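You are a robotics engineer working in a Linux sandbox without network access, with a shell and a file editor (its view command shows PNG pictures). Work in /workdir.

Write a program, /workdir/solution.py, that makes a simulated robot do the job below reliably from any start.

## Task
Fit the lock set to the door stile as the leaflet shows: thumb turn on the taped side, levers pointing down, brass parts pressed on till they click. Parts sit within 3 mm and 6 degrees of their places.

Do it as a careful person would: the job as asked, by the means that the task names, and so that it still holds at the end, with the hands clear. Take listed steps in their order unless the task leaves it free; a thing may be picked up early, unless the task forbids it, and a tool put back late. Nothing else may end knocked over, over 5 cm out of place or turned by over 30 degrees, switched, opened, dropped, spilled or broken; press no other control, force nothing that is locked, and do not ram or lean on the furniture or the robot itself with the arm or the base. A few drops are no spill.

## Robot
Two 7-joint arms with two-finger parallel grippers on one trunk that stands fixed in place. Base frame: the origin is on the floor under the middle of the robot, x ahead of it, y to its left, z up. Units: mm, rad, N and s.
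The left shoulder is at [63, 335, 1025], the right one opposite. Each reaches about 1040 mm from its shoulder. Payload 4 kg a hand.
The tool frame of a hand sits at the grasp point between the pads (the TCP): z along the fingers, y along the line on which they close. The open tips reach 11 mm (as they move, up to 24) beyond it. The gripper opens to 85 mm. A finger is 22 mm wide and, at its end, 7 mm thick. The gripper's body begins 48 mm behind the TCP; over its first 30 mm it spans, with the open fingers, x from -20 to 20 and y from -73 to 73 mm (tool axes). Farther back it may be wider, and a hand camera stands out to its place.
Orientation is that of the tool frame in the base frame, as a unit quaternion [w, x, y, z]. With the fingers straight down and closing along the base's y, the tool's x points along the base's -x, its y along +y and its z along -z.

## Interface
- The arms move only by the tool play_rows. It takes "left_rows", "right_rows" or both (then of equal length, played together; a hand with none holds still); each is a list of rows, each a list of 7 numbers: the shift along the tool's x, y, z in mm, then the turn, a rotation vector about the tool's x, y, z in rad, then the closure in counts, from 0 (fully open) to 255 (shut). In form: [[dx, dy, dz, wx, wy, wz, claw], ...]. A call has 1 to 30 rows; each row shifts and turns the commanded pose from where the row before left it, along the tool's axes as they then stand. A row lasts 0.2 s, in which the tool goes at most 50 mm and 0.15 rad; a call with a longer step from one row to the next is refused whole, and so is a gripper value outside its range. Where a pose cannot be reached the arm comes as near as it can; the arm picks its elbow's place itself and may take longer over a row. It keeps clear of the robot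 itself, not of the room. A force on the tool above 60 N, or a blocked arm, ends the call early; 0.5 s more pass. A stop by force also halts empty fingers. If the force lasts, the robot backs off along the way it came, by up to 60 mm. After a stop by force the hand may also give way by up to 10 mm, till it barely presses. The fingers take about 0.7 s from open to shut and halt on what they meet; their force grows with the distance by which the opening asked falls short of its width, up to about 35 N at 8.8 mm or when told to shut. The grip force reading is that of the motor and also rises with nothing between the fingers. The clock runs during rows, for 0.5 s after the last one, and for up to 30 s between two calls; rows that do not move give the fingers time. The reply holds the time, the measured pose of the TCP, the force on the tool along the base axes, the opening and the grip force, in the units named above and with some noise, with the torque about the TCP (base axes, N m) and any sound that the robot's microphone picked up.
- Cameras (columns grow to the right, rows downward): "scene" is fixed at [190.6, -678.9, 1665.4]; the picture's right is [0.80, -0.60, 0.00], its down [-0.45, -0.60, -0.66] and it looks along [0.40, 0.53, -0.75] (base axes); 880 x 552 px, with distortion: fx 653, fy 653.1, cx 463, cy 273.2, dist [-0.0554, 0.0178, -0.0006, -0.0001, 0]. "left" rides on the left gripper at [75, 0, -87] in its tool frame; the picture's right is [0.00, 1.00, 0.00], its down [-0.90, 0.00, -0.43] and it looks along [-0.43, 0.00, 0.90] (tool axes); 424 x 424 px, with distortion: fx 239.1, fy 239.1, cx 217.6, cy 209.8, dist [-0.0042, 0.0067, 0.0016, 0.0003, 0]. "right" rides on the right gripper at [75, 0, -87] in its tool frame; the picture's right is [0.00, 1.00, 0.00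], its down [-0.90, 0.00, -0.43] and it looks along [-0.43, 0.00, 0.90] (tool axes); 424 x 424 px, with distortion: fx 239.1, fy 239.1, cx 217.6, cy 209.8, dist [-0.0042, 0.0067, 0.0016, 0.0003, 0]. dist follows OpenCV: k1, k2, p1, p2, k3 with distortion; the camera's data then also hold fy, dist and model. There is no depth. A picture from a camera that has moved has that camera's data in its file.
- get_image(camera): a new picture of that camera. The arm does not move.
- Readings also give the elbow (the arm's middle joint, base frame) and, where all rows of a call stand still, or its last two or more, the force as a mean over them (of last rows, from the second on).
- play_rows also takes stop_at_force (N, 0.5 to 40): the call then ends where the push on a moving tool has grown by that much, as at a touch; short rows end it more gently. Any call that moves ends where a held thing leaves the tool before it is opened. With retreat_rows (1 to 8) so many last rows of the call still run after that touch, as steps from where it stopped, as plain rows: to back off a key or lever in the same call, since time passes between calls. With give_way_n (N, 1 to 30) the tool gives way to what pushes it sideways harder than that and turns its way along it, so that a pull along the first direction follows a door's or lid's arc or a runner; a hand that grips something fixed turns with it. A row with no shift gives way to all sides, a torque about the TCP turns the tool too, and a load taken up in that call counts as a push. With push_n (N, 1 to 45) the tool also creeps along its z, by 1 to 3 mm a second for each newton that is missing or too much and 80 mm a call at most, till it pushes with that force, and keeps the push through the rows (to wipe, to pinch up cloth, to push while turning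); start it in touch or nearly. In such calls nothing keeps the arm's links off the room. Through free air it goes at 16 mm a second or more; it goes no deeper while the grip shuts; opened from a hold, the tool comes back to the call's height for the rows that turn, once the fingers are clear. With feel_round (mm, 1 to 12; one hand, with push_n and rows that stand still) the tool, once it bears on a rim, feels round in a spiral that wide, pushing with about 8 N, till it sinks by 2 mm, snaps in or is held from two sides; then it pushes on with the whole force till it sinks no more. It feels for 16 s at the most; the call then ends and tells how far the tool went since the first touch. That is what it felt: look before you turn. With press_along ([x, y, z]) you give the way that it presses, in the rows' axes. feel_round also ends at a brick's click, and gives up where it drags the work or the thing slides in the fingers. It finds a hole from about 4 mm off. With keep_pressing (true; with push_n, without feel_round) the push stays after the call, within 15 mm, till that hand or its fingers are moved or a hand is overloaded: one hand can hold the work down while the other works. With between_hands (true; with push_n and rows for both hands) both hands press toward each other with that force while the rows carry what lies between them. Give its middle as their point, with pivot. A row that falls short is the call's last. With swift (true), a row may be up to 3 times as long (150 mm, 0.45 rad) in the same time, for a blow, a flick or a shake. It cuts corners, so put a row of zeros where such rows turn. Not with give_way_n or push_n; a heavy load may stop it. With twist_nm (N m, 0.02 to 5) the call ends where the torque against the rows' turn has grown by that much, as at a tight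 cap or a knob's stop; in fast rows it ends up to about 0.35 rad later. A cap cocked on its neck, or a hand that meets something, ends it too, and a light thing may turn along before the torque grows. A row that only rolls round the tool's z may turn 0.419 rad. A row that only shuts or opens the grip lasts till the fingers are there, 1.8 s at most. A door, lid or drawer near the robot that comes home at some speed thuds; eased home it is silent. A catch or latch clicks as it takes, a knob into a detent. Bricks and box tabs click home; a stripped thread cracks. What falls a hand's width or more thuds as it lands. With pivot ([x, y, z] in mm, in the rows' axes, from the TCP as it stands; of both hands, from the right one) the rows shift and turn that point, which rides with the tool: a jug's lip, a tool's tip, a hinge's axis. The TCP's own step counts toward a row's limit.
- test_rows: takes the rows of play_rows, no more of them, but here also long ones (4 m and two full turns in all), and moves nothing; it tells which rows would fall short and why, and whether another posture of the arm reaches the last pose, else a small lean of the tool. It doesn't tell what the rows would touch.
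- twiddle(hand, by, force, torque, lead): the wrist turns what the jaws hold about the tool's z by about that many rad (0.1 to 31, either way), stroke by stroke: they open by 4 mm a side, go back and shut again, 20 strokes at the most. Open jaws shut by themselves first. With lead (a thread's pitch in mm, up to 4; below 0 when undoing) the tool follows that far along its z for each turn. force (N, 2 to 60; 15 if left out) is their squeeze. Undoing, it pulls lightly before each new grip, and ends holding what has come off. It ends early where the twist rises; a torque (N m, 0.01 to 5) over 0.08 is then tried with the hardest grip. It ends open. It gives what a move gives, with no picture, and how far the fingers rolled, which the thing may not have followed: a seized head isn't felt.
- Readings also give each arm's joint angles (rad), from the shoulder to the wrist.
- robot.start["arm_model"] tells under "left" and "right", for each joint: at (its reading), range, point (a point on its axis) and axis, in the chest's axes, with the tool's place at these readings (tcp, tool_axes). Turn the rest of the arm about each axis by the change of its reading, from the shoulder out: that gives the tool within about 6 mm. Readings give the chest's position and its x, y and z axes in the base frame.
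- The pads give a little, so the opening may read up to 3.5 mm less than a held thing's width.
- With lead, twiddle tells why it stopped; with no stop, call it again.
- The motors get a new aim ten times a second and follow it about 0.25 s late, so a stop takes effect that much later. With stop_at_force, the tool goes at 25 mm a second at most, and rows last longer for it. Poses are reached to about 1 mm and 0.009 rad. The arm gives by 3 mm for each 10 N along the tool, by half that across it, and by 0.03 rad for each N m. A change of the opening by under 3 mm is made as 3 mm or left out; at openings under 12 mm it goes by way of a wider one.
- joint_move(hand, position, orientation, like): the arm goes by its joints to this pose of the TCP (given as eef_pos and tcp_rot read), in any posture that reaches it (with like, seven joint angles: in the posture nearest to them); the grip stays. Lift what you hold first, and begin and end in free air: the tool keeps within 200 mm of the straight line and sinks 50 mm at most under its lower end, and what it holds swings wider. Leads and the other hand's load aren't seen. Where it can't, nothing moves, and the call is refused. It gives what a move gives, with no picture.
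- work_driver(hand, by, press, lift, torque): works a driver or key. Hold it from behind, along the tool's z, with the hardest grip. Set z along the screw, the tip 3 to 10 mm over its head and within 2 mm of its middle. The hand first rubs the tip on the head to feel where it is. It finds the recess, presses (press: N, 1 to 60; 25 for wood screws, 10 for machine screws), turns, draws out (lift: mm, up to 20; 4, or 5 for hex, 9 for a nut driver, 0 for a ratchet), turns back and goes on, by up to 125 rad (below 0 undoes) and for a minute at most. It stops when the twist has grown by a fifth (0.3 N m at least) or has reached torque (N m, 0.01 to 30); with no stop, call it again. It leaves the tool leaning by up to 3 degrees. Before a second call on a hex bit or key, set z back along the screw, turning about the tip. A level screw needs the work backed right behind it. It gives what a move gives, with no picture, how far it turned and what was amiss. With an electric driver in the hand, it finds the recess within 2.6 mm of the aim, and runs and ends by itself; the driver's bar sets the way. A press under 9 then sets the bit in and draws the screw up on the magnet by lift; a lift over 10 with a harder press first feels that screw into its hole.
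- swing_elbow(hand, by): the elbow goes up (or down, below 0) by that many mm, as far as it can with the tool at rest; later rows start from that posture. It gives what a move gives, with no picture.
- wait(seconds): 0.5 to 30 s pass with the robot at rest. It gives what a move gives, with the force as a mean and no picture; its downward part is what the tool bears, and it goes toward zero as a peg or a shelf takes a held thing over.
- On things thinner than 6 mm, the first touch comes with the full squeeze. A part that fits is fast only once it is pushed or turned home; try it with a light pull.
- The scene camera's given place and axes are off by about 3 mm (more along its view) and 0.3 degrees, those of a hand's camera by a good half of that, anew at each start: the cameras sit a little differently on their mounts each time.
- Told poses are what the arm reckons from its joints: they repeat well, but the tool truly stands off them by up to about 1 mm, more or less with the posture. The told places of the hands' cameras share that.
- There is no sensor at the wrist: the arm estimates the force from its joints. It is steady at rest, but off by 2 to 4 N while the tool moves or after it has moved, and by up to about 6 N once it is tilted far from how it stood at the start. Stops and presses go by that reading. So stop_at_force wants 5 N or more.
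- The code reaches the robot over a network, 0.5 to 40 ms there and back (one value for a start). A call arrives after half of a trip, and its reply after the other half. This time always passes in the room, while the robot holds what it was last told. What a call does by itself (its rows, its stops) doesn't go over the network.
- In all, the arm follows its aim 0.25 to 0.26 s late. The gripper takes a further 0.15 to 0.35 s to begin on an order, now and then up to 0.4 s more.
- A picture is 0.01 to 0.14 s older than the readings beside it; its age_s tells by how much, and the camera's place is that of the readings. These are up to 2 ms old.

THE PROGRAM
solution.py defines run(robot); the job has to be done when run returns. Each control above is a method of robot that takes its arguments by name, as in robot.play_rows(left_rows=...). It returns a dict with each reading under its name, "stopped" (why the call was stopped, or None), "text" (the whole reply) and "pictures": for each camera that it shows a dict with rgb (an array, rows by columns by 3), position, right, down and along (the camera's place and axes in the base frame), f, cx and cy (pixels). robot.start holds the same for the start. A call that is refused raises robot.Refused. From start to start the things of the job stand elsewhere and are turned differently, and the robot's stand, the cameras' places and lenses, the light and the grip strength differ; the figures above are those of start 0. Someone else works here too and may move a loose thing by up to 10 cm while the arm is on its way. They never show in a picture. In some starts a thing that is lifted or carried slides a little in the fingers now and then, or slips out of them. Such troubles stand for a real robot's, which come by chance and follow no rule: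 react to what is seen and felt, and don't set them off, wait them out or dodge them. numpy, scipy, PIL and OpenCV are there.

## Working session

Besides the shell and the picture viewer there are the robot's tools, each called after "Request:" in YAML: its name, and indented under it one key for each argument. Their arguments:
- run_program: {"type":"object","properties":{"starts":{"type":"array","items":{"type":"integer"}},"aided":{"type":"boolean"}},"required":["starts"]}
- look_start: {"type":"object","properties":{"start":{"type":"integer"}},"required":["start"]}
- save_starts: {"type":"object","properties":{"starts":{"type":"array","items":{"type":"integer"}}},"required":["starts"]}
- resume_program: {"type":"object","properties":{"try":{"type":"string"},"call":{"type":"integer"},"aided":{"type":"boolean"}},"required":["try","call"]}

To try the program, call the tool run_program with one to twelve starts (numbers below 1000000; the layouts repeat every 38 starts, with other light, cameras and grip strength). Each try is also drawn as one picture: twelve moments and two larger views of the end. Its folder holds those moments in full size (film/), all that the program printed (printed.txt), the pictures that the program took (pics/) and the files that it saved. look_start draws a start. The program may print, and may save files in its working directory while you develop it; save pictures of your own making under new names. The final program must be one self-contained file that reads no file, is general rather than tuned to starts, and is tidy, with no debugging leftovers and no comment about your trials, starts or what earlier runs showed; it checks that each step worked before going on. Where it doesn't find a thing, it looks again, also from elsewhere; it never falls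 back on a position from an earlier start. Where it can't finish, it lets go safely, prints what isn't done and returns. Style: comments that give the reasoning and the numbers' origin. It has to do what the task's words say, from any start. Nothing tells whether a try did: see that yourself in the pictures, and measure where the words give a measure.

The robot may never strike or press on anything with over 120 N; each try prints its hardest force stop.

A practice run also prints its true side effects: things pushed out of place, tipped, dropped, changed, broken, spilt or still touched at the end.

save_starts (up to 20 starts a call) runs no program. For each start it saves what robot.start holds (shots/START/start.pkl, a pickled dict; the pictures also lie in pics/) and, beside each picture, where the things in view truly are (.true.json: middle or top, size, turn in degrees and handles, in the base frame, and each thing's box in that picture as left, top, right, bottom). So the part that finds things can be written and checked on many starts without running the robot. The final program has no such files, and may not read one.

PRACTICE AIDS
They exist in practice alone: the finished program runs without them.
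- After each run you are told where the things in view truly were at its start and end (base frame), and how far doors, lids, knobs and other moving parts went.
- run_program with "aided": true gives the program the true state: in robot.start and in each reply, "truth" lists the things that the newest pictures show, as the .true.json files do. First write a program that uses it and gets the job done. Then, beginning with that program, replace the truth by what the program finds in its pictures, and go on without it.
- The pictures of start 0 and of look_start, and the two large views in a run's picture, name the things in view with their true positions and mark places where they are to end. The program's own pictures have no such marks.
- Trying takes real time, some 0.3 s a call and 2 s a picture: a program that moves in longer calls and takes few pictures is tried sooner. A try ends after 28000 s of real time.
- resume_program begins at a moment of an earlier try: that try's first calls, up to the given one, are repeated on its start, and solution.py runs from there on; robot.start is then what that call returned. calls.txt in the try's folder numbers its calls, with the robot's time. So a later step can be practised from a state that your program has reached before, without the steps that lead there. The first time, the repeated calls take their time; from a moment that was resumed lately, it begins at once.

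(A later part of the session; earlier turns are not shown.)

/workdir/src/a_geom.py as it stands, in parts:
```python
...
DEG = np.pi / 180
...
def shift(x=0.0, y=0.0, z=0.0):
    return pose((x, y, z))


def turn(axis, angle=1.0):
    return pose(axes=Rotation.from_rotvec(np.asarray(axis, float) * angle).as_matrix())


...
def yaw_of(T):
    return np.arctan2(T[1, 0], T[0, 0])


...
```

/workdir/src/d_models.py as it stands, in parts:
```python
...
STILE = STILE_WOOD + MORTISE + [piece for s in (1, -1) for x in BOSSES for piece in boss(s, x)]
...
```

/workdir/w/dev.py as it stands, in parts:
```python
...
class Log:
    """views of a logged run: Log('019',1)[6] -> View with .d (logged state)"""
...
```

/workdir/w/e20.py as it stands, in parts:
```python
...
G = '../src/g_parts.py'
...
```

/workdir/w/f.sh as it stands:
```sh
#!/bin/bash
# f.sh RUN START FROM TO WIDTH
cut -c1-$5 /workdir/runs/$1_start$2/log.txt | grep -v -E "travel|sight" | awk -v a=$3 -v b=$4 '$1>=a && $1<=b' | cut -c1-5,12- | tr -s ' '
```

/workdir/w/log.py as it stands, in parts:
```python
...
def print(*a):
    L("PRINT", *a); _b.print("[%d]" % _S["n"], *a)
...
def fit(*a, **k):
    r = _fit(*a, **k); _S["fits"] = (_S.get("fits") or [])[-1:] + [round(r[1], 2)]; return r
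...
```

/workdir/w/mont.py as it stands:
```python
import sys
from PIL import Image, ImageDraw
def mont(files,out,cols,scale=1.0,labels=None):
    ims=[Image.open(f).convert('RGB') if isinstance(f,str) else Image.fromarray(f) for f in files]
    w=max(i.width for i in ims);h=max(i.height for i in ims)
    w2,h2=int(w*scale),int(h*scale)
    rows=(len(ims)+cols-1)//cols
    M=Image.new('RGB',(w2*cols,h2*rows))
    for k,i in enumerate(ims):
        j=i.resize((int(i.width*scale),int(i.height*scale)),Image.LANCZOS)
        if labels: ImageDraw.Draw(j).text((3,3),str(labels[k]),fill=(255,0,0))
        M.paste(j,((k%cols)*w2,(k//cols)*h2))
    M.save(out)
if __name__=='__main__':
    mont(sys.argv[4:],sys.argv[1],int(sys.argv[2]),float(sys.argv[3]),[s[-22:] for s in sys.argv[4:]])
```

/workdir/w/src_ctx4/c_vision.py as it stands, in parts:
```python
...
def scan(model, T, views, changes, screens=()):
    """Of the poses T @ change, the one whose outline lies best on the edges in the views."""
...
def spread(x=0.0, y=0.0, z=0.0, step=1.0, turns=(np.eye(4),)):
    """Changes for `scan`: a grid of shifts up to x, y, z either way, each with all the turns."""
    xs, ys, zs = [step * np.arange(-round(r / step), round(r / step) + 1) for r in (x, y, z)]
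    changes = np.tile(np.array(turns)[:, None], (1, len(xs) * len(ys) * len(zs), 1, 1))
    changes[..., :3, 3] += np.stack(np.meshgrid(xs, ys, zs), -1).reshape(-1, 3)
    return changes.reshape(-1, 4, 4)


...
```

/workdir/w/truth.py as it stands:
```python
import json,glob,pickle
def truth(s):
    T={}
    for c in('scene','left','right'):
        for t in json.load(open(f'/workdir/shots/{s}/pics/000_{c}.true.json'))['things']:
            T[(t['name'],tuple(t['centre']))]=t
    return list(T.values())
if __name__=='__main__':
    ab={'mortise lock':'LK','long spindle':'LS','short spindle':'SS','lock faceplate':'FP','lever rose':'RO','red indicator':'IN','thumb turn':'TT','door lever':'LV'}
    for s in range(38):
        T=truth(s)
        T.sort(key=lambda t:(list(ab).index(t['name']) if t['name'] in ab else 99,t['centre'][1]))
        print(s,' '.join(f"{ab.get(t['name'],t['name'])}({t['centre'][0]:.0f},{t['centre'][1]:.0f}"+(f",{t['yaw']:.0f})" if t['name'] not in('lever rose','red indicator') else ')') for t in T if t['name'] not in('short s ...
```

```bash
cd /workdir/w; cat > sv2.py <<'EOF'
from dev import *
import time
rng=np.random.default_rng(0)
for a in sys.argv[1:]:
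  for d in sorted(glob.glob(f'/workdir/runs/{a}*')):
    run,st=d.split('/')[-1].split('_start'); lg=Log(run,st); k=3 if st=='526' else 2
    side=[lg[k],lg[k+1]]; S=lg[k+3].d['stile']; G=shift(round((S[0,3]-20)/50)*50+20,round(S[1,3]/50)*50,920); out=[]
    for i in range(4):
        t=time.time(); T=G@shift(*rng.uniform(-9,9,2),rng.uniform(-1,1))@turn(Z,rng.uniform(-2.5,2.5)*DEG)
        T=scan(STILE,T,side,spread(10,10,0,2,[turn(Z,a*DEG) for a in range(-3,4)]))
        T2,sh2=fit(STILE,T,side,(3,3,.3,.05,.05,2),reach=4); out.append('%s%.1f %.2f'%((T2-G)[:3,3].round(1),yaw_of(T2)/DEG,sh2))
    print(st,*sorted(out,key=lambda s:s[-4:])[::3],'%.1fs'%(time.time()-t),flush=True)
EOF
python3 sv2.py 032 028 | tr -s ' '; cd ..; w/f.sh 032 526 690 1030 130 | grep -E "====|#|stands|push|PRINT|centre" | head -70
```

```text
524 [ 0.3 -1.2 0.5]0.2 0.72 [ 0.3 -1.2 0.7]0.2 0.72 0.1s
525 [ 2.3 -2. -0.4]0.1 0.72 [ 2.3 -2. -0.3]0.2 0.72 0.1s
526 [0.6 1.2 1.1]0.0 0.72 [0.6 1.2 1.2]0.0 0.73 0.1s
527 [ 1.4 -0.7 1. ]0.2 0.67 [ 1.4 -0.7 1.1]0.2 0.68 0.1s
528 [ 1.2 1.6 -1.1]0.2 0.72 [ 1.2 1.6 -1.2]0.2 0.73 0.1s
529 [ 1.1 -0. 0.5]0.0 0.68 [ 1.2 -0. 0.6]0.0 0.68 0.1s
530 [ 0.8 -2.5 1. ]0.1 0.73 [ 0.8 -2.5 1. ]0.1 0.73 0.1s
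531 [-0.3 2.4 -1.1]0.3 0.68 [-0.3 2.4 -1. ]0.3 0.68 0.1s
532 [-1.3 0.3 0.8]-0.0 0.69 [-1.3 0.3 0.9]-0.0 0.70 0.1s
533 [ 2.1 -0.4 2.1]0.1 0.69 [ 2.1 -0.4 2.3]0.1 0.70 0.1s
534 [-0.3 1.1 0.9]0.1 0.69 [-0.3 1.1 1. ]0.1 0.69 0.1s
535 [1.5 0.7 0.3]-0.1 0.56 [ 1.5 1.4 -0.8]-0.0 0.57 0.1s
512 [ 0.2 -0.3 1.2]0.0 0.71 [ 0.2 -0.3 1.2]0.0 0.71 0.1s
513 [ 0.9 -1.3 -0.5]0.6 0.60 [ 0.2 -0.4 0.8]0.5 0.63 0.1s
514 [ 0.2 2.1 -0.1]0.1 0.72 [ 0.2 2.1 -0.1]0.1 0.72 0.1s
515 [-0.2 0.4 -0.3]0.0 0.72 [-0.1 0.4 -0.3]0.0 0.72 0.1s
516 [-0.7 -1.9 0.2]0.0 0.72 [-0.7 -1.9 0.2]0.0 0.72 0.1s
517 [ 1.6 -1.7 -0.2]0.1 0.75 [ 1.6 -1.7 -0.3]0.1 0.75 0.1s
518 [-0.5 2.3 -0.4]0.1 0.50 [0.4 0.1 2.5]0.1 0.67 0.1s
519 [ 0.5 1.4 -0.2]0.1 0.68 [ 0.4 1.6 -0.6]0.1 0.68 0.1s
520 [ 1. -1.9 1.1]0.1 0.68 [ 1. -1.9 1.3]0.1 0.69 0.1s
521 [ 0.8 -0.2 0.9]0.1 0.63 [ 0.7 -0.1 1.2]0.1 0.65 0.1s
522 [-0.8 0.9 -0.6]0.1 0.68 [-0.8 0.9 -0.5]0.1 0.68 0.1s
523 [-0.4 -0.2 0.4]0.2 0.72 [-0.4 -0.2 0.5]0.2 0.72 0.1s
 696 centre_spindle -> [-0.1 0.9 8.5] [-0.4 -0.3 0.1] F[ 1.8 -1.9 5.3] w19.1 [('l', 37.0)]
 697 # right play_rows snap None
 697 push -> 24 [-0.3 -0.3 -0.8] [ 0. -0.1 0.4] F[ 3.2 -1.2 16.6] w19.1 [('l', 46.0)]
 699 # right play_rows pop None
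 699 do ======== indicator cpu 76
 717 push -> 24 left at [657.6 118.7 865.7] F[-1.1 2.3 2.4] w0.0
 718 push -> 38 left at [657.7 118.1 865.7] F[-14.3 34.1 6.9] w0.0
 724 stands_out pic94 0.0 [0.64, 0.64] ([659.0, 83.0, 863.0], 180.0, 90)
 724 do ======== thumb turn cpu 79
 736 push -> 24 right at [658. -32.8 864.6] F[-0.4 -2.3 0.6] w0.0
 737 push -> 38 right at [658.8 -33. 865. ] F[-0.6 -4.5 1.8] w0.0
 741 stands_out pic96 0.5 [0.63, 0.63] ([659.0, 9.0, 863.0], 2.0, 90)
 741 do ======== right lever cpu 80
 752 # right play_rows snap None
 752 push -> 24 right at [581.4 -58.5 860.7] F[ -6.6 -23.4 8.6] w0.0
 753 # right play_rows pop None
 753 do ======== indicator cpu 80
 762 push -> 24 left at [658.3 118.7 865.6] F[-1.9 3.2 1.4] w0.0
 763 push -> 38 left at [658.4 118.7 865.8] F[-1.5 3.8 1.9] w0.0
 768 stands_out pic99 0.0 [0.62, 0.62] ([659.0, 83.0, 863.0], 180.0, 90)
 768 do ======== thumb turn cpu 82
 778 push -> 24 right at [658.8 -32.9 863.7] F[-2.5 -1.9 -1.2] w0.0
 779 push -> 38 right at [658.8 -32.8 863.8] F[-2. -3.1 -1. ] w0.0
 783 stands_out pic101 0.5 [0.65, 0.65] ([659.0, 9.0, 863.0], 2.0, 90)
 783 do ======== right lever cpu 83
 800 # right play_rows snap None
 800 push -> 24 right at [581.4 -59. 859. ] F[ -5.8 -25.2 7.3] w0.0
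 801 # right play_rows pop None
 801 do ======== indicator cpu 83
 814 push -> 24 left at [659.3 118.6 865.1] F[-0.1 3.7 -0.8] w0.0
 815 push -> 38 left at [659.4 118.6 865.4] F[-1.6 4.7 -0.1] w0.0
 820 stands_out pic104 -0.0 [0.61, 0.61] ([659.0, 83.0, 863.0], 180.0, 90)
 820 do ======== thumb turn cpu 85
 831 push -> 24 right at [657.8 -32.8 864.4] F[-1.9 -2. -1.6] w0.0
 832 push -> 38 right at [658.4 -32.8 864.5] F[-2.8 -4.2 0.2] w0.0
 836 stands_out pic106 0.6 [0.59, 0.59] ([659.0, 9.0, 863.0], 2.0, 90)
 836 do ======== right lever cpu 86
 853 # right play_rows snap None
 853 push -> 24 right at [581.2 -58.9 858.9] F[ -4.7 -21.8 3.5] w0.0
 854 # right play_rows pop None
 854 do ======== indicator cpu 86
 863 push -> 24 left at [658. 118.8 865.2] F[-0.4 1.3 1.5] w0.0
 864 push -> 38 left at [658.2 118.7 865.4] F[-1.2 2.9 1.4] w0.0
 869 stands_out pic109 0.2 [0.63, 0.63] ([659.0, 83.0, 863.0], 180.0, 90)
 869 do ======== thumb turn cpu 88
 881 push -> 24 right at [657.8 -32.9 863.4] F[ 0. -0.1 -1.3] w0.0
 882 push -> 38 right at [658.1 -32.9 863.5] F[ 0.3 -3.1 -0.4] w0.0
 886 stands_out pic111 0.7 [0.55, 0.55] ([659.0, 9.0, 863.0], 2.0, 90)
 886 do ======== right lever cpu 89
 896 # right play_rows snap None
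 896 push -> 24 right at [581.9 -58.9 859.2] F[ -6. -22. 5.6] w0.0
 897 # right play_rows pop None
 897 do ======== indicator cpu 89
 914 push -> 24 left at [658.1 118.6 865.4] F[-1.3 5.9 0.3] w0.0
 915 push -> 38 left at [658.3 118.6 865.5] F[-1.1 6.1 0.4] w0.0
 920 stands_out pic114 -0.4 [0.6, 0.6] ([659.0, 83.0, 863.0], 180.0, 90)
 920 do ======== thumb turn cpu 91
 929 push -> 24 right at [658.8 -32.8 864.1] F[-0.7 -1.6 -1.2] w0.0
 930 push -> 38 right at [659. -32.7 864.1] F[-0.4 -3. -0.4] w0.0
 934 stands_out pic116 0.4 [0.62, 0.62] ([659.0, 9.0, 863.0], 2.0, 90)
 934 do ======== right lever cpu 92
 949 # right play_rows snap None
 949 push -> 24 right at [582.3 -59.2 859.1] F[ -6.5 -24.3 5.2] w0.0
 950 # right play_rows pop None
 950 do ======== indicator cpu 92
 959 push -> 24 left at [658.2 118.5 864.7] F[-2. 3. 0.8] w0.0
 960 push -> 38 left at [658.4 117.9 864.8] F[-16. 37.2 2.7] w0.0
 966 stands_out pic119 0.3 [0.69, 0.69] ([659.0, 83.0, 863.0], 180.0, 90)
 966 do ======== thumb turn cpu 94
 975 push -> 24 right at [660.1 -34.9 864.6] F[-1.4 -3.9 -0.5] w0.0
```

```bash
cd /workdir; w/f.sh 032 526 600 699 150 | grep -v -E "refresh|pick|grasp" ; sed -n '694,702p;750,756p' runs/032_start526/calls.txt
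```

```text
 607 tare -> [ 0.2 -1.2 -3.3] [ 0.1 -0.3 27.1] [-0. -0.1 -0.1] F[0. 0. 0.] w18.8 [('l', 49.0)]
 608 creep -> True [ 0.2 -0.1 14.6] [-0.3 -0.1 -0.1] F[ 1.2 -0.1 2.2] w18.8 [('l', 47.0)]
 609 creep -> True [ 0. 0.1 12.5] [-0.3 -0.1 -0.1] F[ 0.7 -0.1 2.1] w18.8 [('l', 45.0)]
 610 creep -> True [ 0.4 0.2 10.3] [-0.2 -0.2 -0.1] F[1. 0.4 1.8] w18.8 [('l', 43.0)]
 611 creep -> True [ 0.2 -0. 8. ] [-0.3 -0.1 -0.1] F[ 0.2 -0. 1.6] w18.8 [('l', 40.0)]
 612 creep -> True [0.2 0.5 6. ] [-0. -0.1 -0.1] F[0.8 0.2 1.7] w18.8 [('l', 38.0)]
 613 creep -> True [ 0.1 -0.5 4.1] [0. 0.2 0.1] F[0.7 0.3 1.8] w18.8 [('l', 36.0)]
 614 creep -> True [-0.3 -0.3 2.3] [0. 0.2 0.1] F[0.9 1.1 1.4] w18.8 [('l', 34.0)]
 615 push -> 24 [ 0.4 0.3 -1.9] [0.4 0.1 0.1] F[ 2.9 -8.2 23.5] w18.8 [('l', 31.0)]
 616 # left play_rows snap None
 616 push -> 38 [ -0.1 -0.1 -19.8] [0.7 0.6 0.2] F[ 3.9 -12.6 33.5] w18.8 [('l', 31.0)]
 617 creep -> True right at [584.5 -47.1 865.7] F[ 0.2 0.4 -0.2] w0.0
 619 secure 
 623 stands_out pic84 1.5 [0.7, 0.54] ([580.0, 111.0, 818.0], -180.0, 90)
 623 do ======== right lever cpu 67
 634 creep -> False left at [567.5 273.6 764.6] F[-0.4 -0.4 3.4] w31.4
 639 hand_over 
 645 held_pose pic87 w18.8 off [ 0.5 -1.7 -1.5] [-0.1 0.3 -0.3] [0.8, 0.79] err [ 0.4 1.6 -0.4] tilt 63/63
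 648 creep -> False right at [ 450.3 -79.5 1087.2] F[-0.1 0. -1.1] w30.7
 654 insert right w19 #3
 667 held_pose pic90 w18.8 off [ 0.4 -0. -0.1] [-0. -0. 0.] [0.79, 0.79] err [-0.5 0.5 -1.2] tilt 90/90
 672 held_pose pic92 w18.8 off [ 0.7 -0. -0. ] [0. 0.2 0. ] [0.83, 0.84] err [-0.7 -0.1 -0.8] tilt 90/90
 682 tare -> [-0.5 -2.2 -0.3] [-0.1 0.3 27.9] [ 0.2 -0.2 -0.1] F[0. 0. 0.] w18.8 [('l', 37.0)]
 683 creep -> False [-0.3 -0.1 3. ] [ 0.2 -0.2 -0.1] F[1.4 0. 0.9] w18.8 [('l', 43.0)]
 683 centre_spindle [-0.3 -0.1 3. ] [ 0.2 -0.2 -0.1] F[1.4 0. 0.9] w18.8 [('l', 43.0)]
 696 centre_spindle -> [-0.1 0.9 8.5] [-0.4 -0.3 0.1] F[ 1.8 -1.9 5.3] w19.1 [('l', 37.0)]
 697 # right play_rows snap None
 697 push -> 24 [-0.3 -0.3 -0.8] [ 0. -0.1 0.4] F[ 3.2 -1.2 16.6] w19.1 [('l', 46.0)]
 699 # right play_rows pop None
 699 do ======== indicator cpu 76
 699 secure 
694 1108.6 s play_rows
695 1109.7 s play_rows
696 1111.0 s play_rows
697 1113.3 s play_rows
698 1116.0 s play_rows
699 1118.3 s play_rows
700 1126.2 s joint_move
701 1130.0 s joint_move
702 1131.1 s joint_move
750 1195.5 s play_rows
751 1196.8 s play_rows
752 1199.1 s play_rows
753 1201.4 s play_rows
754 1204.2 s joint_move
755 1206.7 s joint_move
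756 1207.6 s play_rows
```

View /workdir/runs/032_start526/film.png

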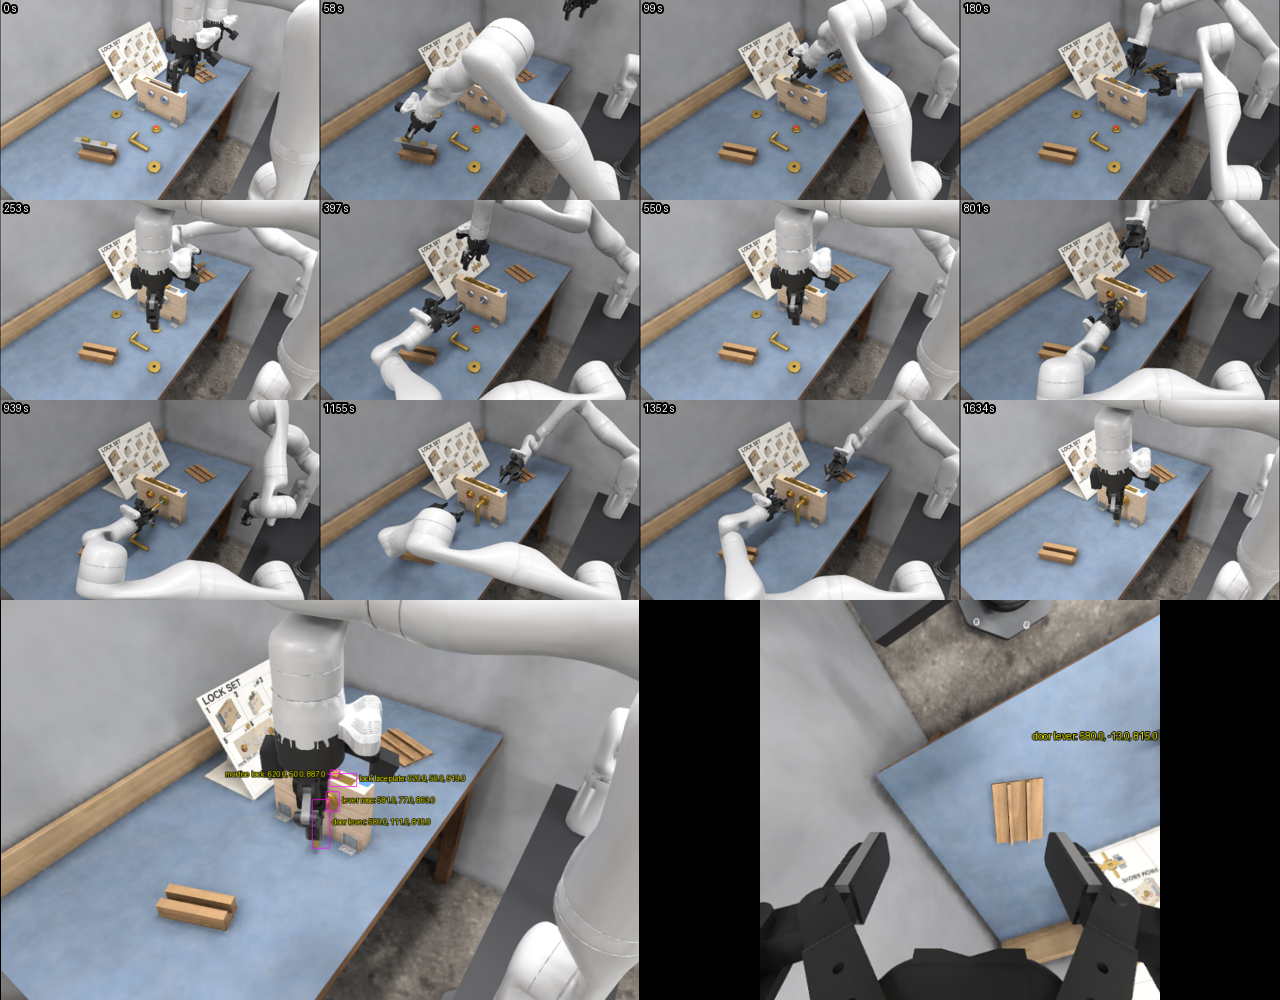

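```bash
cd /workdir; ls; wc -l src/*.py
```

```text
__pycache__
pics
runs
shots
solution.py
src
src_bak8
start0
w
    81 src/a_geom.py
   274 src/c_vision.py
   135 src/d_models.py
   525 src/e_arm.py
   210 src/f_find.py
   176 src/g_parts.py
   180 src/h_bench.py
   158 src/i_plan.py
    76 src/i_watch.py
   402 src/j_job.py
  2217 total
```

```bash
cd /workdir; cat src/j_job.py
```

```text
# ---------------------------------------------------------------------------
# The job.
# ---------------------------------------------------------------------------

LEFT, RIGHT = 1, -1  # the faces of the stile; the tape is on the right one


class Step:
    """A part's place in the stile's frame, its number in the leaflet and the spindle that it goes over."""

    def __init__(self, number, title, place, over=None):
        self.number, self.title, self.place, self.over = number, title, place, over
        self.side = int(np.sign(round(place[1, 3])))
        self.kind = title.removeprefix("left ").removeprefix("right ")


# The lock's forend lies under the 3 mm faceplate, a lever on its 10 mm rose.
STEPS = [Step(2, "lock", shift(z=-3)),
         Step(3, "long spindle", seat(RIGHT, LEVER_X) @ shift(z=-HALF_THICK)),
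         Step(3, "short spindle", seat(RIGHT, TURN_X) @ shift(z=-HALF_THICK)),
         Step(4, "faceplate", np.eye(4)),
         Step(5, "indicator", seat(LEFT, TURN_X), "short spindle"),
         Step(6, "thumb turn", seat(RIGHT, TURN_X), "short spindle"),
         Step(7, "right rose", seat(RIGHT, LEVER_X), "long spindle"),
         Step(7, "left rose", seat(LEFT, LEVER_X), "long spindle"),
         Step(8, "right lever", seat(RIGHT, LEVER_X) @ shift(z=10), "long spindle"),
         Step(8, "left lever", seat(LEFT, LEVER_X) @ shift(z=10), "long spindle")]


class Job:
    def __init__(self, robot):
        self.rig = Rig(robot)
        self.bench = Bench(self.rig)
        self.parts = {}  # by step

    # -- holding --

    def grasp(self, part, arm, grip, at):
        """Shut the fingers on a part that is `at` a pose."""
        arm.open_to(0)
        arm.rest()
        if not arm.holds(grip.width) and (grip.reach is grip.T or arm.width < grip.width):
            raise Trouble(f"the fingers shut to {arm.width:.0f} mm, not to {grip.width:.0f}")
        # The pads centre the part and square it up; only its place along them is as it was seen.
        off = inv(arm.at) @ at @ grip.T
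        part.arm, part.grip = arm, grip
        self.note_hold(part, shift(off[0, 3], 0, off[2, 3]) @ turn(Y, rotvec(off)[1]) @ inv(grip.T))

    def note_hold(self, part, held):
        part.held, part.arm.load = held, placed(held, part.kind.balls)

    def check_hold(self, part):
        if not part.arm.holds(part.grip.width):
            raise Trouble("it slipped out of the fingers")

    def let_go(self, arm, width):
        arm.open_to(width + LEEWAY)
        arm.load = np.zeros((0, 4))
        arm.withdraw()

    # -- from the bench to a hand --

    def pick(self, part, planner):
        """Take a part up, unless a closer look shows that it no longer lies as planned for."""
        plan = planner.pick(part.at)
        if plan is None:
            raise Trouble("no hand can get at it")
        _, arm, grip, T = plan
        part.failures.append((arm, grip))
        arm.other.park()
        arm.withdraw()
        arm.open_to(OPEN)
        arm.travel(T @ shift(z=-HOVER), approach(T, NEAR, 0))
        for distance in (NEAR, 0):
            self.bench.refresh(arm.look(), part, anew=distance > 0)
            if part.at is None:
                return
            planned = T
            T = min((part.at @ like @ grip.reach for like in part.kind.turns), key=lambda pose_: gap(pose_, planned)[1])
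            length, angle = gap(T, planned)
            if length > 25 or angle > 0.4 or np.isinf(planner.way_down(arm, T, grip)):
                return
            arm.open_to(grip.width + LEEWAY)
            arm.glide(T @ shift(z=-NEAR))
        part.doubted = False
        if arm.creep(T, 8) and arm.creep(T, 8) and gap(arm.at, T)[0] > 2.5:
            raise Trouble("the fingers met something")
        arm.settle(T, 0.8)
        part.doubted = True
        self.grasp(part, arm, grip, T @ inv(grip.T))
        part.doubted = False
        part.failures.pop()
        self.bench.forget(part)
        *_, aside, up, arm.haven = planner.way_out(arm)
        if gap(arm.aimed, aside)[0] > 10:
            arm.glide(shift(z=3) @ arm.aimed)
            arm.glide(aside, step=8)
        arm.glide(up, step=10)
        arm.withdraw()
        self.check_hold(part)

    def hand_over(self, part, meeting):
        _, tool, like, grip = meeting
        giver, taker, width = part.arm, part.arm.other, part.grip.width
        part.misses += 1
        taker.park()
        giver.travel(tool, approach(tool, 70))
        T = giver.at @ part.held @ like @ grip.T
        taker.open_to(OPEN)
        taker.travel(T @ shift(z=-80), [T])
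        self.check_hold(part)
        # The taker goes by what its own camera sees, as the two arms disagree by up to 2 mm.
        at = held_pose(part, taker.look(), giver.at, (2, 2, 2, 1.5, 1.5, 1.5), []) @ like
        taker.open_to(grip.width + LEEWAY)
        taker.glide(at @ grip.T @ shift(z=-50))
        if taker.creep(at @ grip.T, 8) and taker.creep(at @ grip.T, 8):
            raise Trouble("the taking hand met something")
        taker.settle(at @ grip.T, 0.8)
        self.grasp(part, taker, grip, at)
        part.misses, giver.haven, taker.haven = 0, tool @ shift(z=-70), taker.aimed
        self.let_go(giver, width)
        giver.park()

    def set_down(self, part, planner):
        arm, grip = part.arm, part.grip
        lie, spot, T = planner.relay(arm, grip)
        arm.other.park()
        arm.travel(T @ shift(z=-HOVER), approach(T, NEAR, 0))
        T = T @ inv(grip.T) @ inv(part.held)
        arm.glide(shift(z=25) @ T)
        if arm.creep(shift(z=-1) @ T):
            arm.creep(shift(z=-1) @ T)
        part.arm, part.misses, part.disturbed = None, 0, True
        self.bench.lay(part, lie, spot)
        self.let_go(arm, grip.width)

    # -- from the hand to its place --

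    def touch(self, part, frame, beyond):
        """Creep with the finger tips up to the button of a part at `frame` (stile's frame), and `beyond`.

        Returns the arm and the way that it goes.
        """
        arm, T = touch_pose(self.bench, part, frame)
        route = [self.bench.stile @ pose(80 * frame[:3, 2]) @ T, self.bench.stile @ T]
        arm.withdraw()
        arm.open_to(OPEN)
        if not len(arm.other.load):
            arm.make_way(route)
        arm.travel(route[0], route[1:])
        T, way = stile_in(self.bench, [arm.look()]) @ T, -(self.bench.stile @ frame)[:3, 2]
        arm.open_to(part.kind.button[1])
        arm.settle(pose(-(part.kind.short + 12) * way) @ T, 0.8)
        arm.tare()
        if not (arm.creep(pose(beyond * way) @ T, 10) and arm.creep(pose(beyond * way) @ T, 10)) and beyond <= 0:
            arm.settle(pose(beyond * way) @ T, 0.5)
        return arm, way

    def back_up(self, spindle, arm):
        """Hold finger tips at a spindle's end, since a light touch slides it through the lock."""
        self.touch(spindle, spindle.place if works_on(arm, spindle.place) else spindle.place @ UPSIDE_DOWN, beyond=-0.3)

    def press_home(self, part, arm, way):
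        """Push till it clicks, which the parts do at 15 to 30 N."""
        for force in (24, 38):
            if "snap" not in self.rig.heard:
                arm.push(way, force)
        part.clicked |= "snap" in self.rig.heard

    def line_up(self, part, goal):
        """Hold a part just before its place; returns that place as the holding arm sees it."""
        arm, kind, stile = part.arm, part.kind, self.bench.stile

        def tool(height):
            return stile @ goal @ shift(z=height) @ inv(part.held)

        def look():
            view = arm.look()
            view.screens.append((kind.model, arm.at @ part.held))
            self.check_hold(part)
            return view

        route = [tool(height) for height in (kind.entry + STAND_OFF, kind.entry, kind.short)]
        arm.other.park()
        arm.travel(shift(y=arm.side * kind.peek) @ route[0], route[1:])
        views = [look()]
        arm.haven = route[0]
        arm.glide(route[0])
        watch(self.bench, arm.other, part, route[1] @ part.held, lambda way: abs(way @ route[1][:3, 1]), route[1:])
        for height in (kind.entry + STAND_OFF, kind.entry):
            arm.glide(tool(height))
            views.append(look())
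            stile, across = stile_in(self.bench, views), arm.other.look()
            # The stile is in both hands' pictures, and ties the one to the other.
            seen = stile_in(self.bench, [across], [hand_screen(arm), (kind.model, arm.at @ part.held)])
            hand = seen @ inv(stile) @ arm.at
            self.note_hold(part, inv(hand) @ held_pose(part, across, hand, (1.5, 0.25, 1.5, 0.1, 2, 0.1), [(STILE, seen)]))
        return stile @ goal

    def feed(self, part, place, height):
        """Slide a lined-up part in as far as a height over its place, feeling round where it meets a rim."""
        arm, reached, feels = part.arm, np.inf, 0
        arm.settle(place @ shift(z=part.kind.entry) @ inv(part.held))
        arm.tare()
        self.rig.heard.clear()
        for _ in range(10):
            arm.creep(part.brought(place, height or -3))
            if part.off(place)[2] < height + 4:
                return
            # A stop with no headway since the last one is a rim, and not the wandering force reading.
            if part.off(place)[2] > reached - 1:
                feels += 1
                if feels > 3 or np.linalg.norm(part.off(place)[:2]) > 4:
                    break
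                arm.rub(-place[:3, 2], 8, feel_round=3)
                # Feeling round leans the hand by up to 7 degrees; that is undone about the mouth.
                mouth = place @ shift(z=part.kind.mouth)
                lean = rotvec(inv(mouth) @ arm.at @ part.held) * (1, 1, 0)
                arm.glide(mouth @ turn(-lean) @ inv(mouth) @ arm.aimed, step=6)
            reached = part.off(place)[2]
        if part.off(place)[2] > height + 4:
            raise Trouble("it doesn't go in")

    def centre_spindle(self, lever, place):
        """Draw the long spindle back from the bottom of the first lever's socket, 4 mm off its place.

        The second lever jams on it when canted by 9 degrees, and so drags it; canted about a point
        between socket and pads, it puts no side load on it.  Pushed 6 mm aside (about 8 N), the
        lever brakes it in the lock instead, and slides in again without it.
        """
        arm, pivot = lever.arm, lever.held @ shift(z=24)
        cant = min((pivot @ turn(X, angle * DEG) @ inv(pivot) for angle in (9, -9)), key=lambda cant: arm.strain([arm.aimed @ cant]))
        arm.glide(arm.aimed @ cant, step=12)
        arm.rest()
        drawn = lever.off(place)[2] + 4.5
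        for _ in range(4):
            if abs(lever.off(place)[2] - drawn) > 0.7:
                arm.glide(lever.brought(place, drawn), step=2)
                arm.rest()
        arm.glide(arm.aimed @ inv(cant), step=12)
        arm.glide(pose(6 * place[:3, 1]) @ arm.aimed, step=3)
        arm.glide(lever.brought(place, 2), step=2)

    def insert(self, part, step, goal):
        arm, kind = part.arm, part.kind
        place = self.line_up(part, goal)
        way = -place[:3, 2]
        part.misses += 1
        # After a slide the fingers may stand further forward; what they can't push in is pressed later.
        short = next((h for h in kind.short + np.arange(5) if self.rig.room.gap(placed(
            self.bench.stile @ goal @ shift(z=h) @ inv(part.held), hand_balls(part.grip.width)), skip=[part]) > -1), None)
        if short is None:
            raise Trouble("it has slid too far in the fingers")
        capped = any(other.over == step.over and other.side != step.side and other.kind != "rose" and self.parts[other].done
                     for other in STEPS)
        if step.over and not capped:
            self.back_up(self.bench.all(step.over)[0], arm.other)
        if step.kind == "lever" and capped:
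            self.feed(part, place, 3)
            self.centre_spindle(part, place)
        else:
            self.feed(part, place, short)
        if short:
            arm.glide(part.brought(place, short))
        elif kind.clicks:
            self.press_home(part, arm, way)
        else:
            arm.push(way, 10)
        if step.kind == "lever" and not capped:
            # The second lever may or may not shove the spindle to the socket's bottom; this makes it certain.
            arm.other.creep(pose(-6 * way) @ arm.other.aimed)
        part.pressed, part.misses = not short, 0
        self.bench.fix(part, goal)
        self.let_go(arm, part.grip.width)

    def secure(self, part):
        """See whether a part is at its place; if not quite, push it the rest of the way with the finger tips."""
        out, silent = stands_out(self.bench, part) if part.pressed else 0, part.kind.clicks and not part.clicked
        if part.pressed and abs(out) < 2 + 0.4 * min(part.misses, 3) and not (silent and part.misses < 4):
            if silent:
                print(f"The {part.kind.name} sits in its place, but no click was heard.")
            part.done = True
            return
        if part.misses > 4:
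            raise Trouble("it doesn't go home")
        part.misses += 1
        self.rig.heard.clear()
        # A spindle that has gone in too far is pushed back from its other end.
        overshot = out < -2 and "spindle" in part.kind.name
        arm, way = self.touch(part, part.place @ UPSIDE_DOWN if overshot else part.place, beyond=3 if part.kind.clicks else 0)
        if part.kind.clicks:
            self.press_home(part, arm, way)
        if part.kind.clicks and not part.clicked:
            # It rests on a rim: the faceplate has only half a millimetre of room a side.
            arm.rub(way, 10, circling=2.5)
            self.press_home(part, arm, way)
        part.pressed = True
        arm.withdraw()

    # -- steps --

    def share_out(self):
        """Of two like parts, a rose is best taken on its own side, a lever on the other."""
        for step in STEPS:
            side = -step.side if step.kind == "lever" else step.side
            spare = [part for part in self.bench.all(step.kind) if part not in self.parts.values()]
            self.parts[step] = max(spare, key=lambda part: 0 if part.at is None else side * (part.at - self.bench.stile)[1, 3])

    def next_step(self):
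        """In the leaflet's order; within one of its numbers, first the part that lies nearest the stile,
        before the other one is in the way."""
        def order(step):
            at = self.parts[step].at
            return step.number, 0 if at is None else np.linalg.norm((at - self.bench.stile)[:2, 3])
        return min((step for step in STEPS if not self.parts[step].done), key=order, default=None)

    def advance(self, part, step, planner):
        """Do the next thing that the part needs."""
        if part.place is not None:
            self.secure(part)
        elif part.arm is None and part.at is None:
            self.bench.find(part)
        elif part.arm is None:
            self.pick(part, planner)
        elif part.misses > 1 or "pop" in self.rig.sounds:
            self.set_down(part, planner)
        elif (part.arm, part.grip) in planner.finals:
            self.insert(part, step, planner.way_in(part.arm, part.grip)[1])
        elif planner.meeting(part.arm, part.grip):
            self.hand_over(part, planner.meeting(part.arm, part.grip))
        else:
            self.set_down(part, planner)

    def recover(self, part, step):
        """After trouble: note whether the part is still held, and get the hands into free air."""
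        if part.arm is not None:
            arm = part.arm
            arm.rest()
            if not arm.holds(part.grip.width):
                at = inv(self.bench.stile) @ arm.at @ part.held
                part.arm, part.last, part.disturbed, part.misses = None, arm.at[:3, 3], True, 0
                if gap(at, step.place)[0] < part.kind.entry:
                    self.bench.fix(part, min((step.place @ like for like in part.kind.turns), key=lambda T: gap(T, at)[1]))
        for arm in self.rig.arms:
            if arm is part.arm:
                arm.withdraw()
            else:
                self.let_go(arm, arm.width if arm.claw == 255 else arm.width - LEEWAY)

    def mind_pops(self):
        """A pop is a brass part coming loose: all that can have done so are to be seen to again."""
        if "pop" in self.rig.sounds:
            levers = [step.side for step in STEPS if step.kind == "lever" and self.parts[step].place is not None]
            for step in STEPS:
                if step.over and not (step.kind == "rose" and step.side in levers):
                    self.parts[step].pressed = self.parts[step].done = False
                    self.parts[step].misses = 0
        self.rig.sounds.clear()

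    def do(self, step):
        part = self.parts[step]
        planner, troubles = Planner(self.bench, part, step.place), []
        for _ in range(40):
            try:
                self.advance(part, step, planner)
            except Lost:
                self.bench.unfix(part)
            except Trouble as trouble:
                troubles.append(str(trouble))
                print(f"{step.title}: {trouble}")
                self.recover(part, step)
            if part.done or (part.arm is None and "pop" in self.rig.sounds):
                return
            if len(troubles) > 9 or "it wasn't found" in troubles:
                break
        if part.arm is not None:
            self.set_down(part, planner)
        raise Trouble(f"the {step.title} couldn't be fitted")

    def finish(self):
        """Take the hands out of the way."""
        for arm in self.rig.arms:
            try:
                arm.park()
            except Trouble as trouble:
                print(trouble)


def run(robot):
    job = Job(robot)
    try:
        job.bench.survey()
        job.share_out()
        for _ in range(3 * len(STEPS)):
            if job.next_step():
                job.do(job.next_step())
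                job.mind_pops()
    except Trouble as trouble:
        print(f"Stopped: {trouble}")
    job.finish()
    undone = [step.title for step in STEPS if step not in job.parts or not job.parts[step].done]
    print("Not done: " + ", ".join(undone) if undone else "The lock set is fitted.")
```

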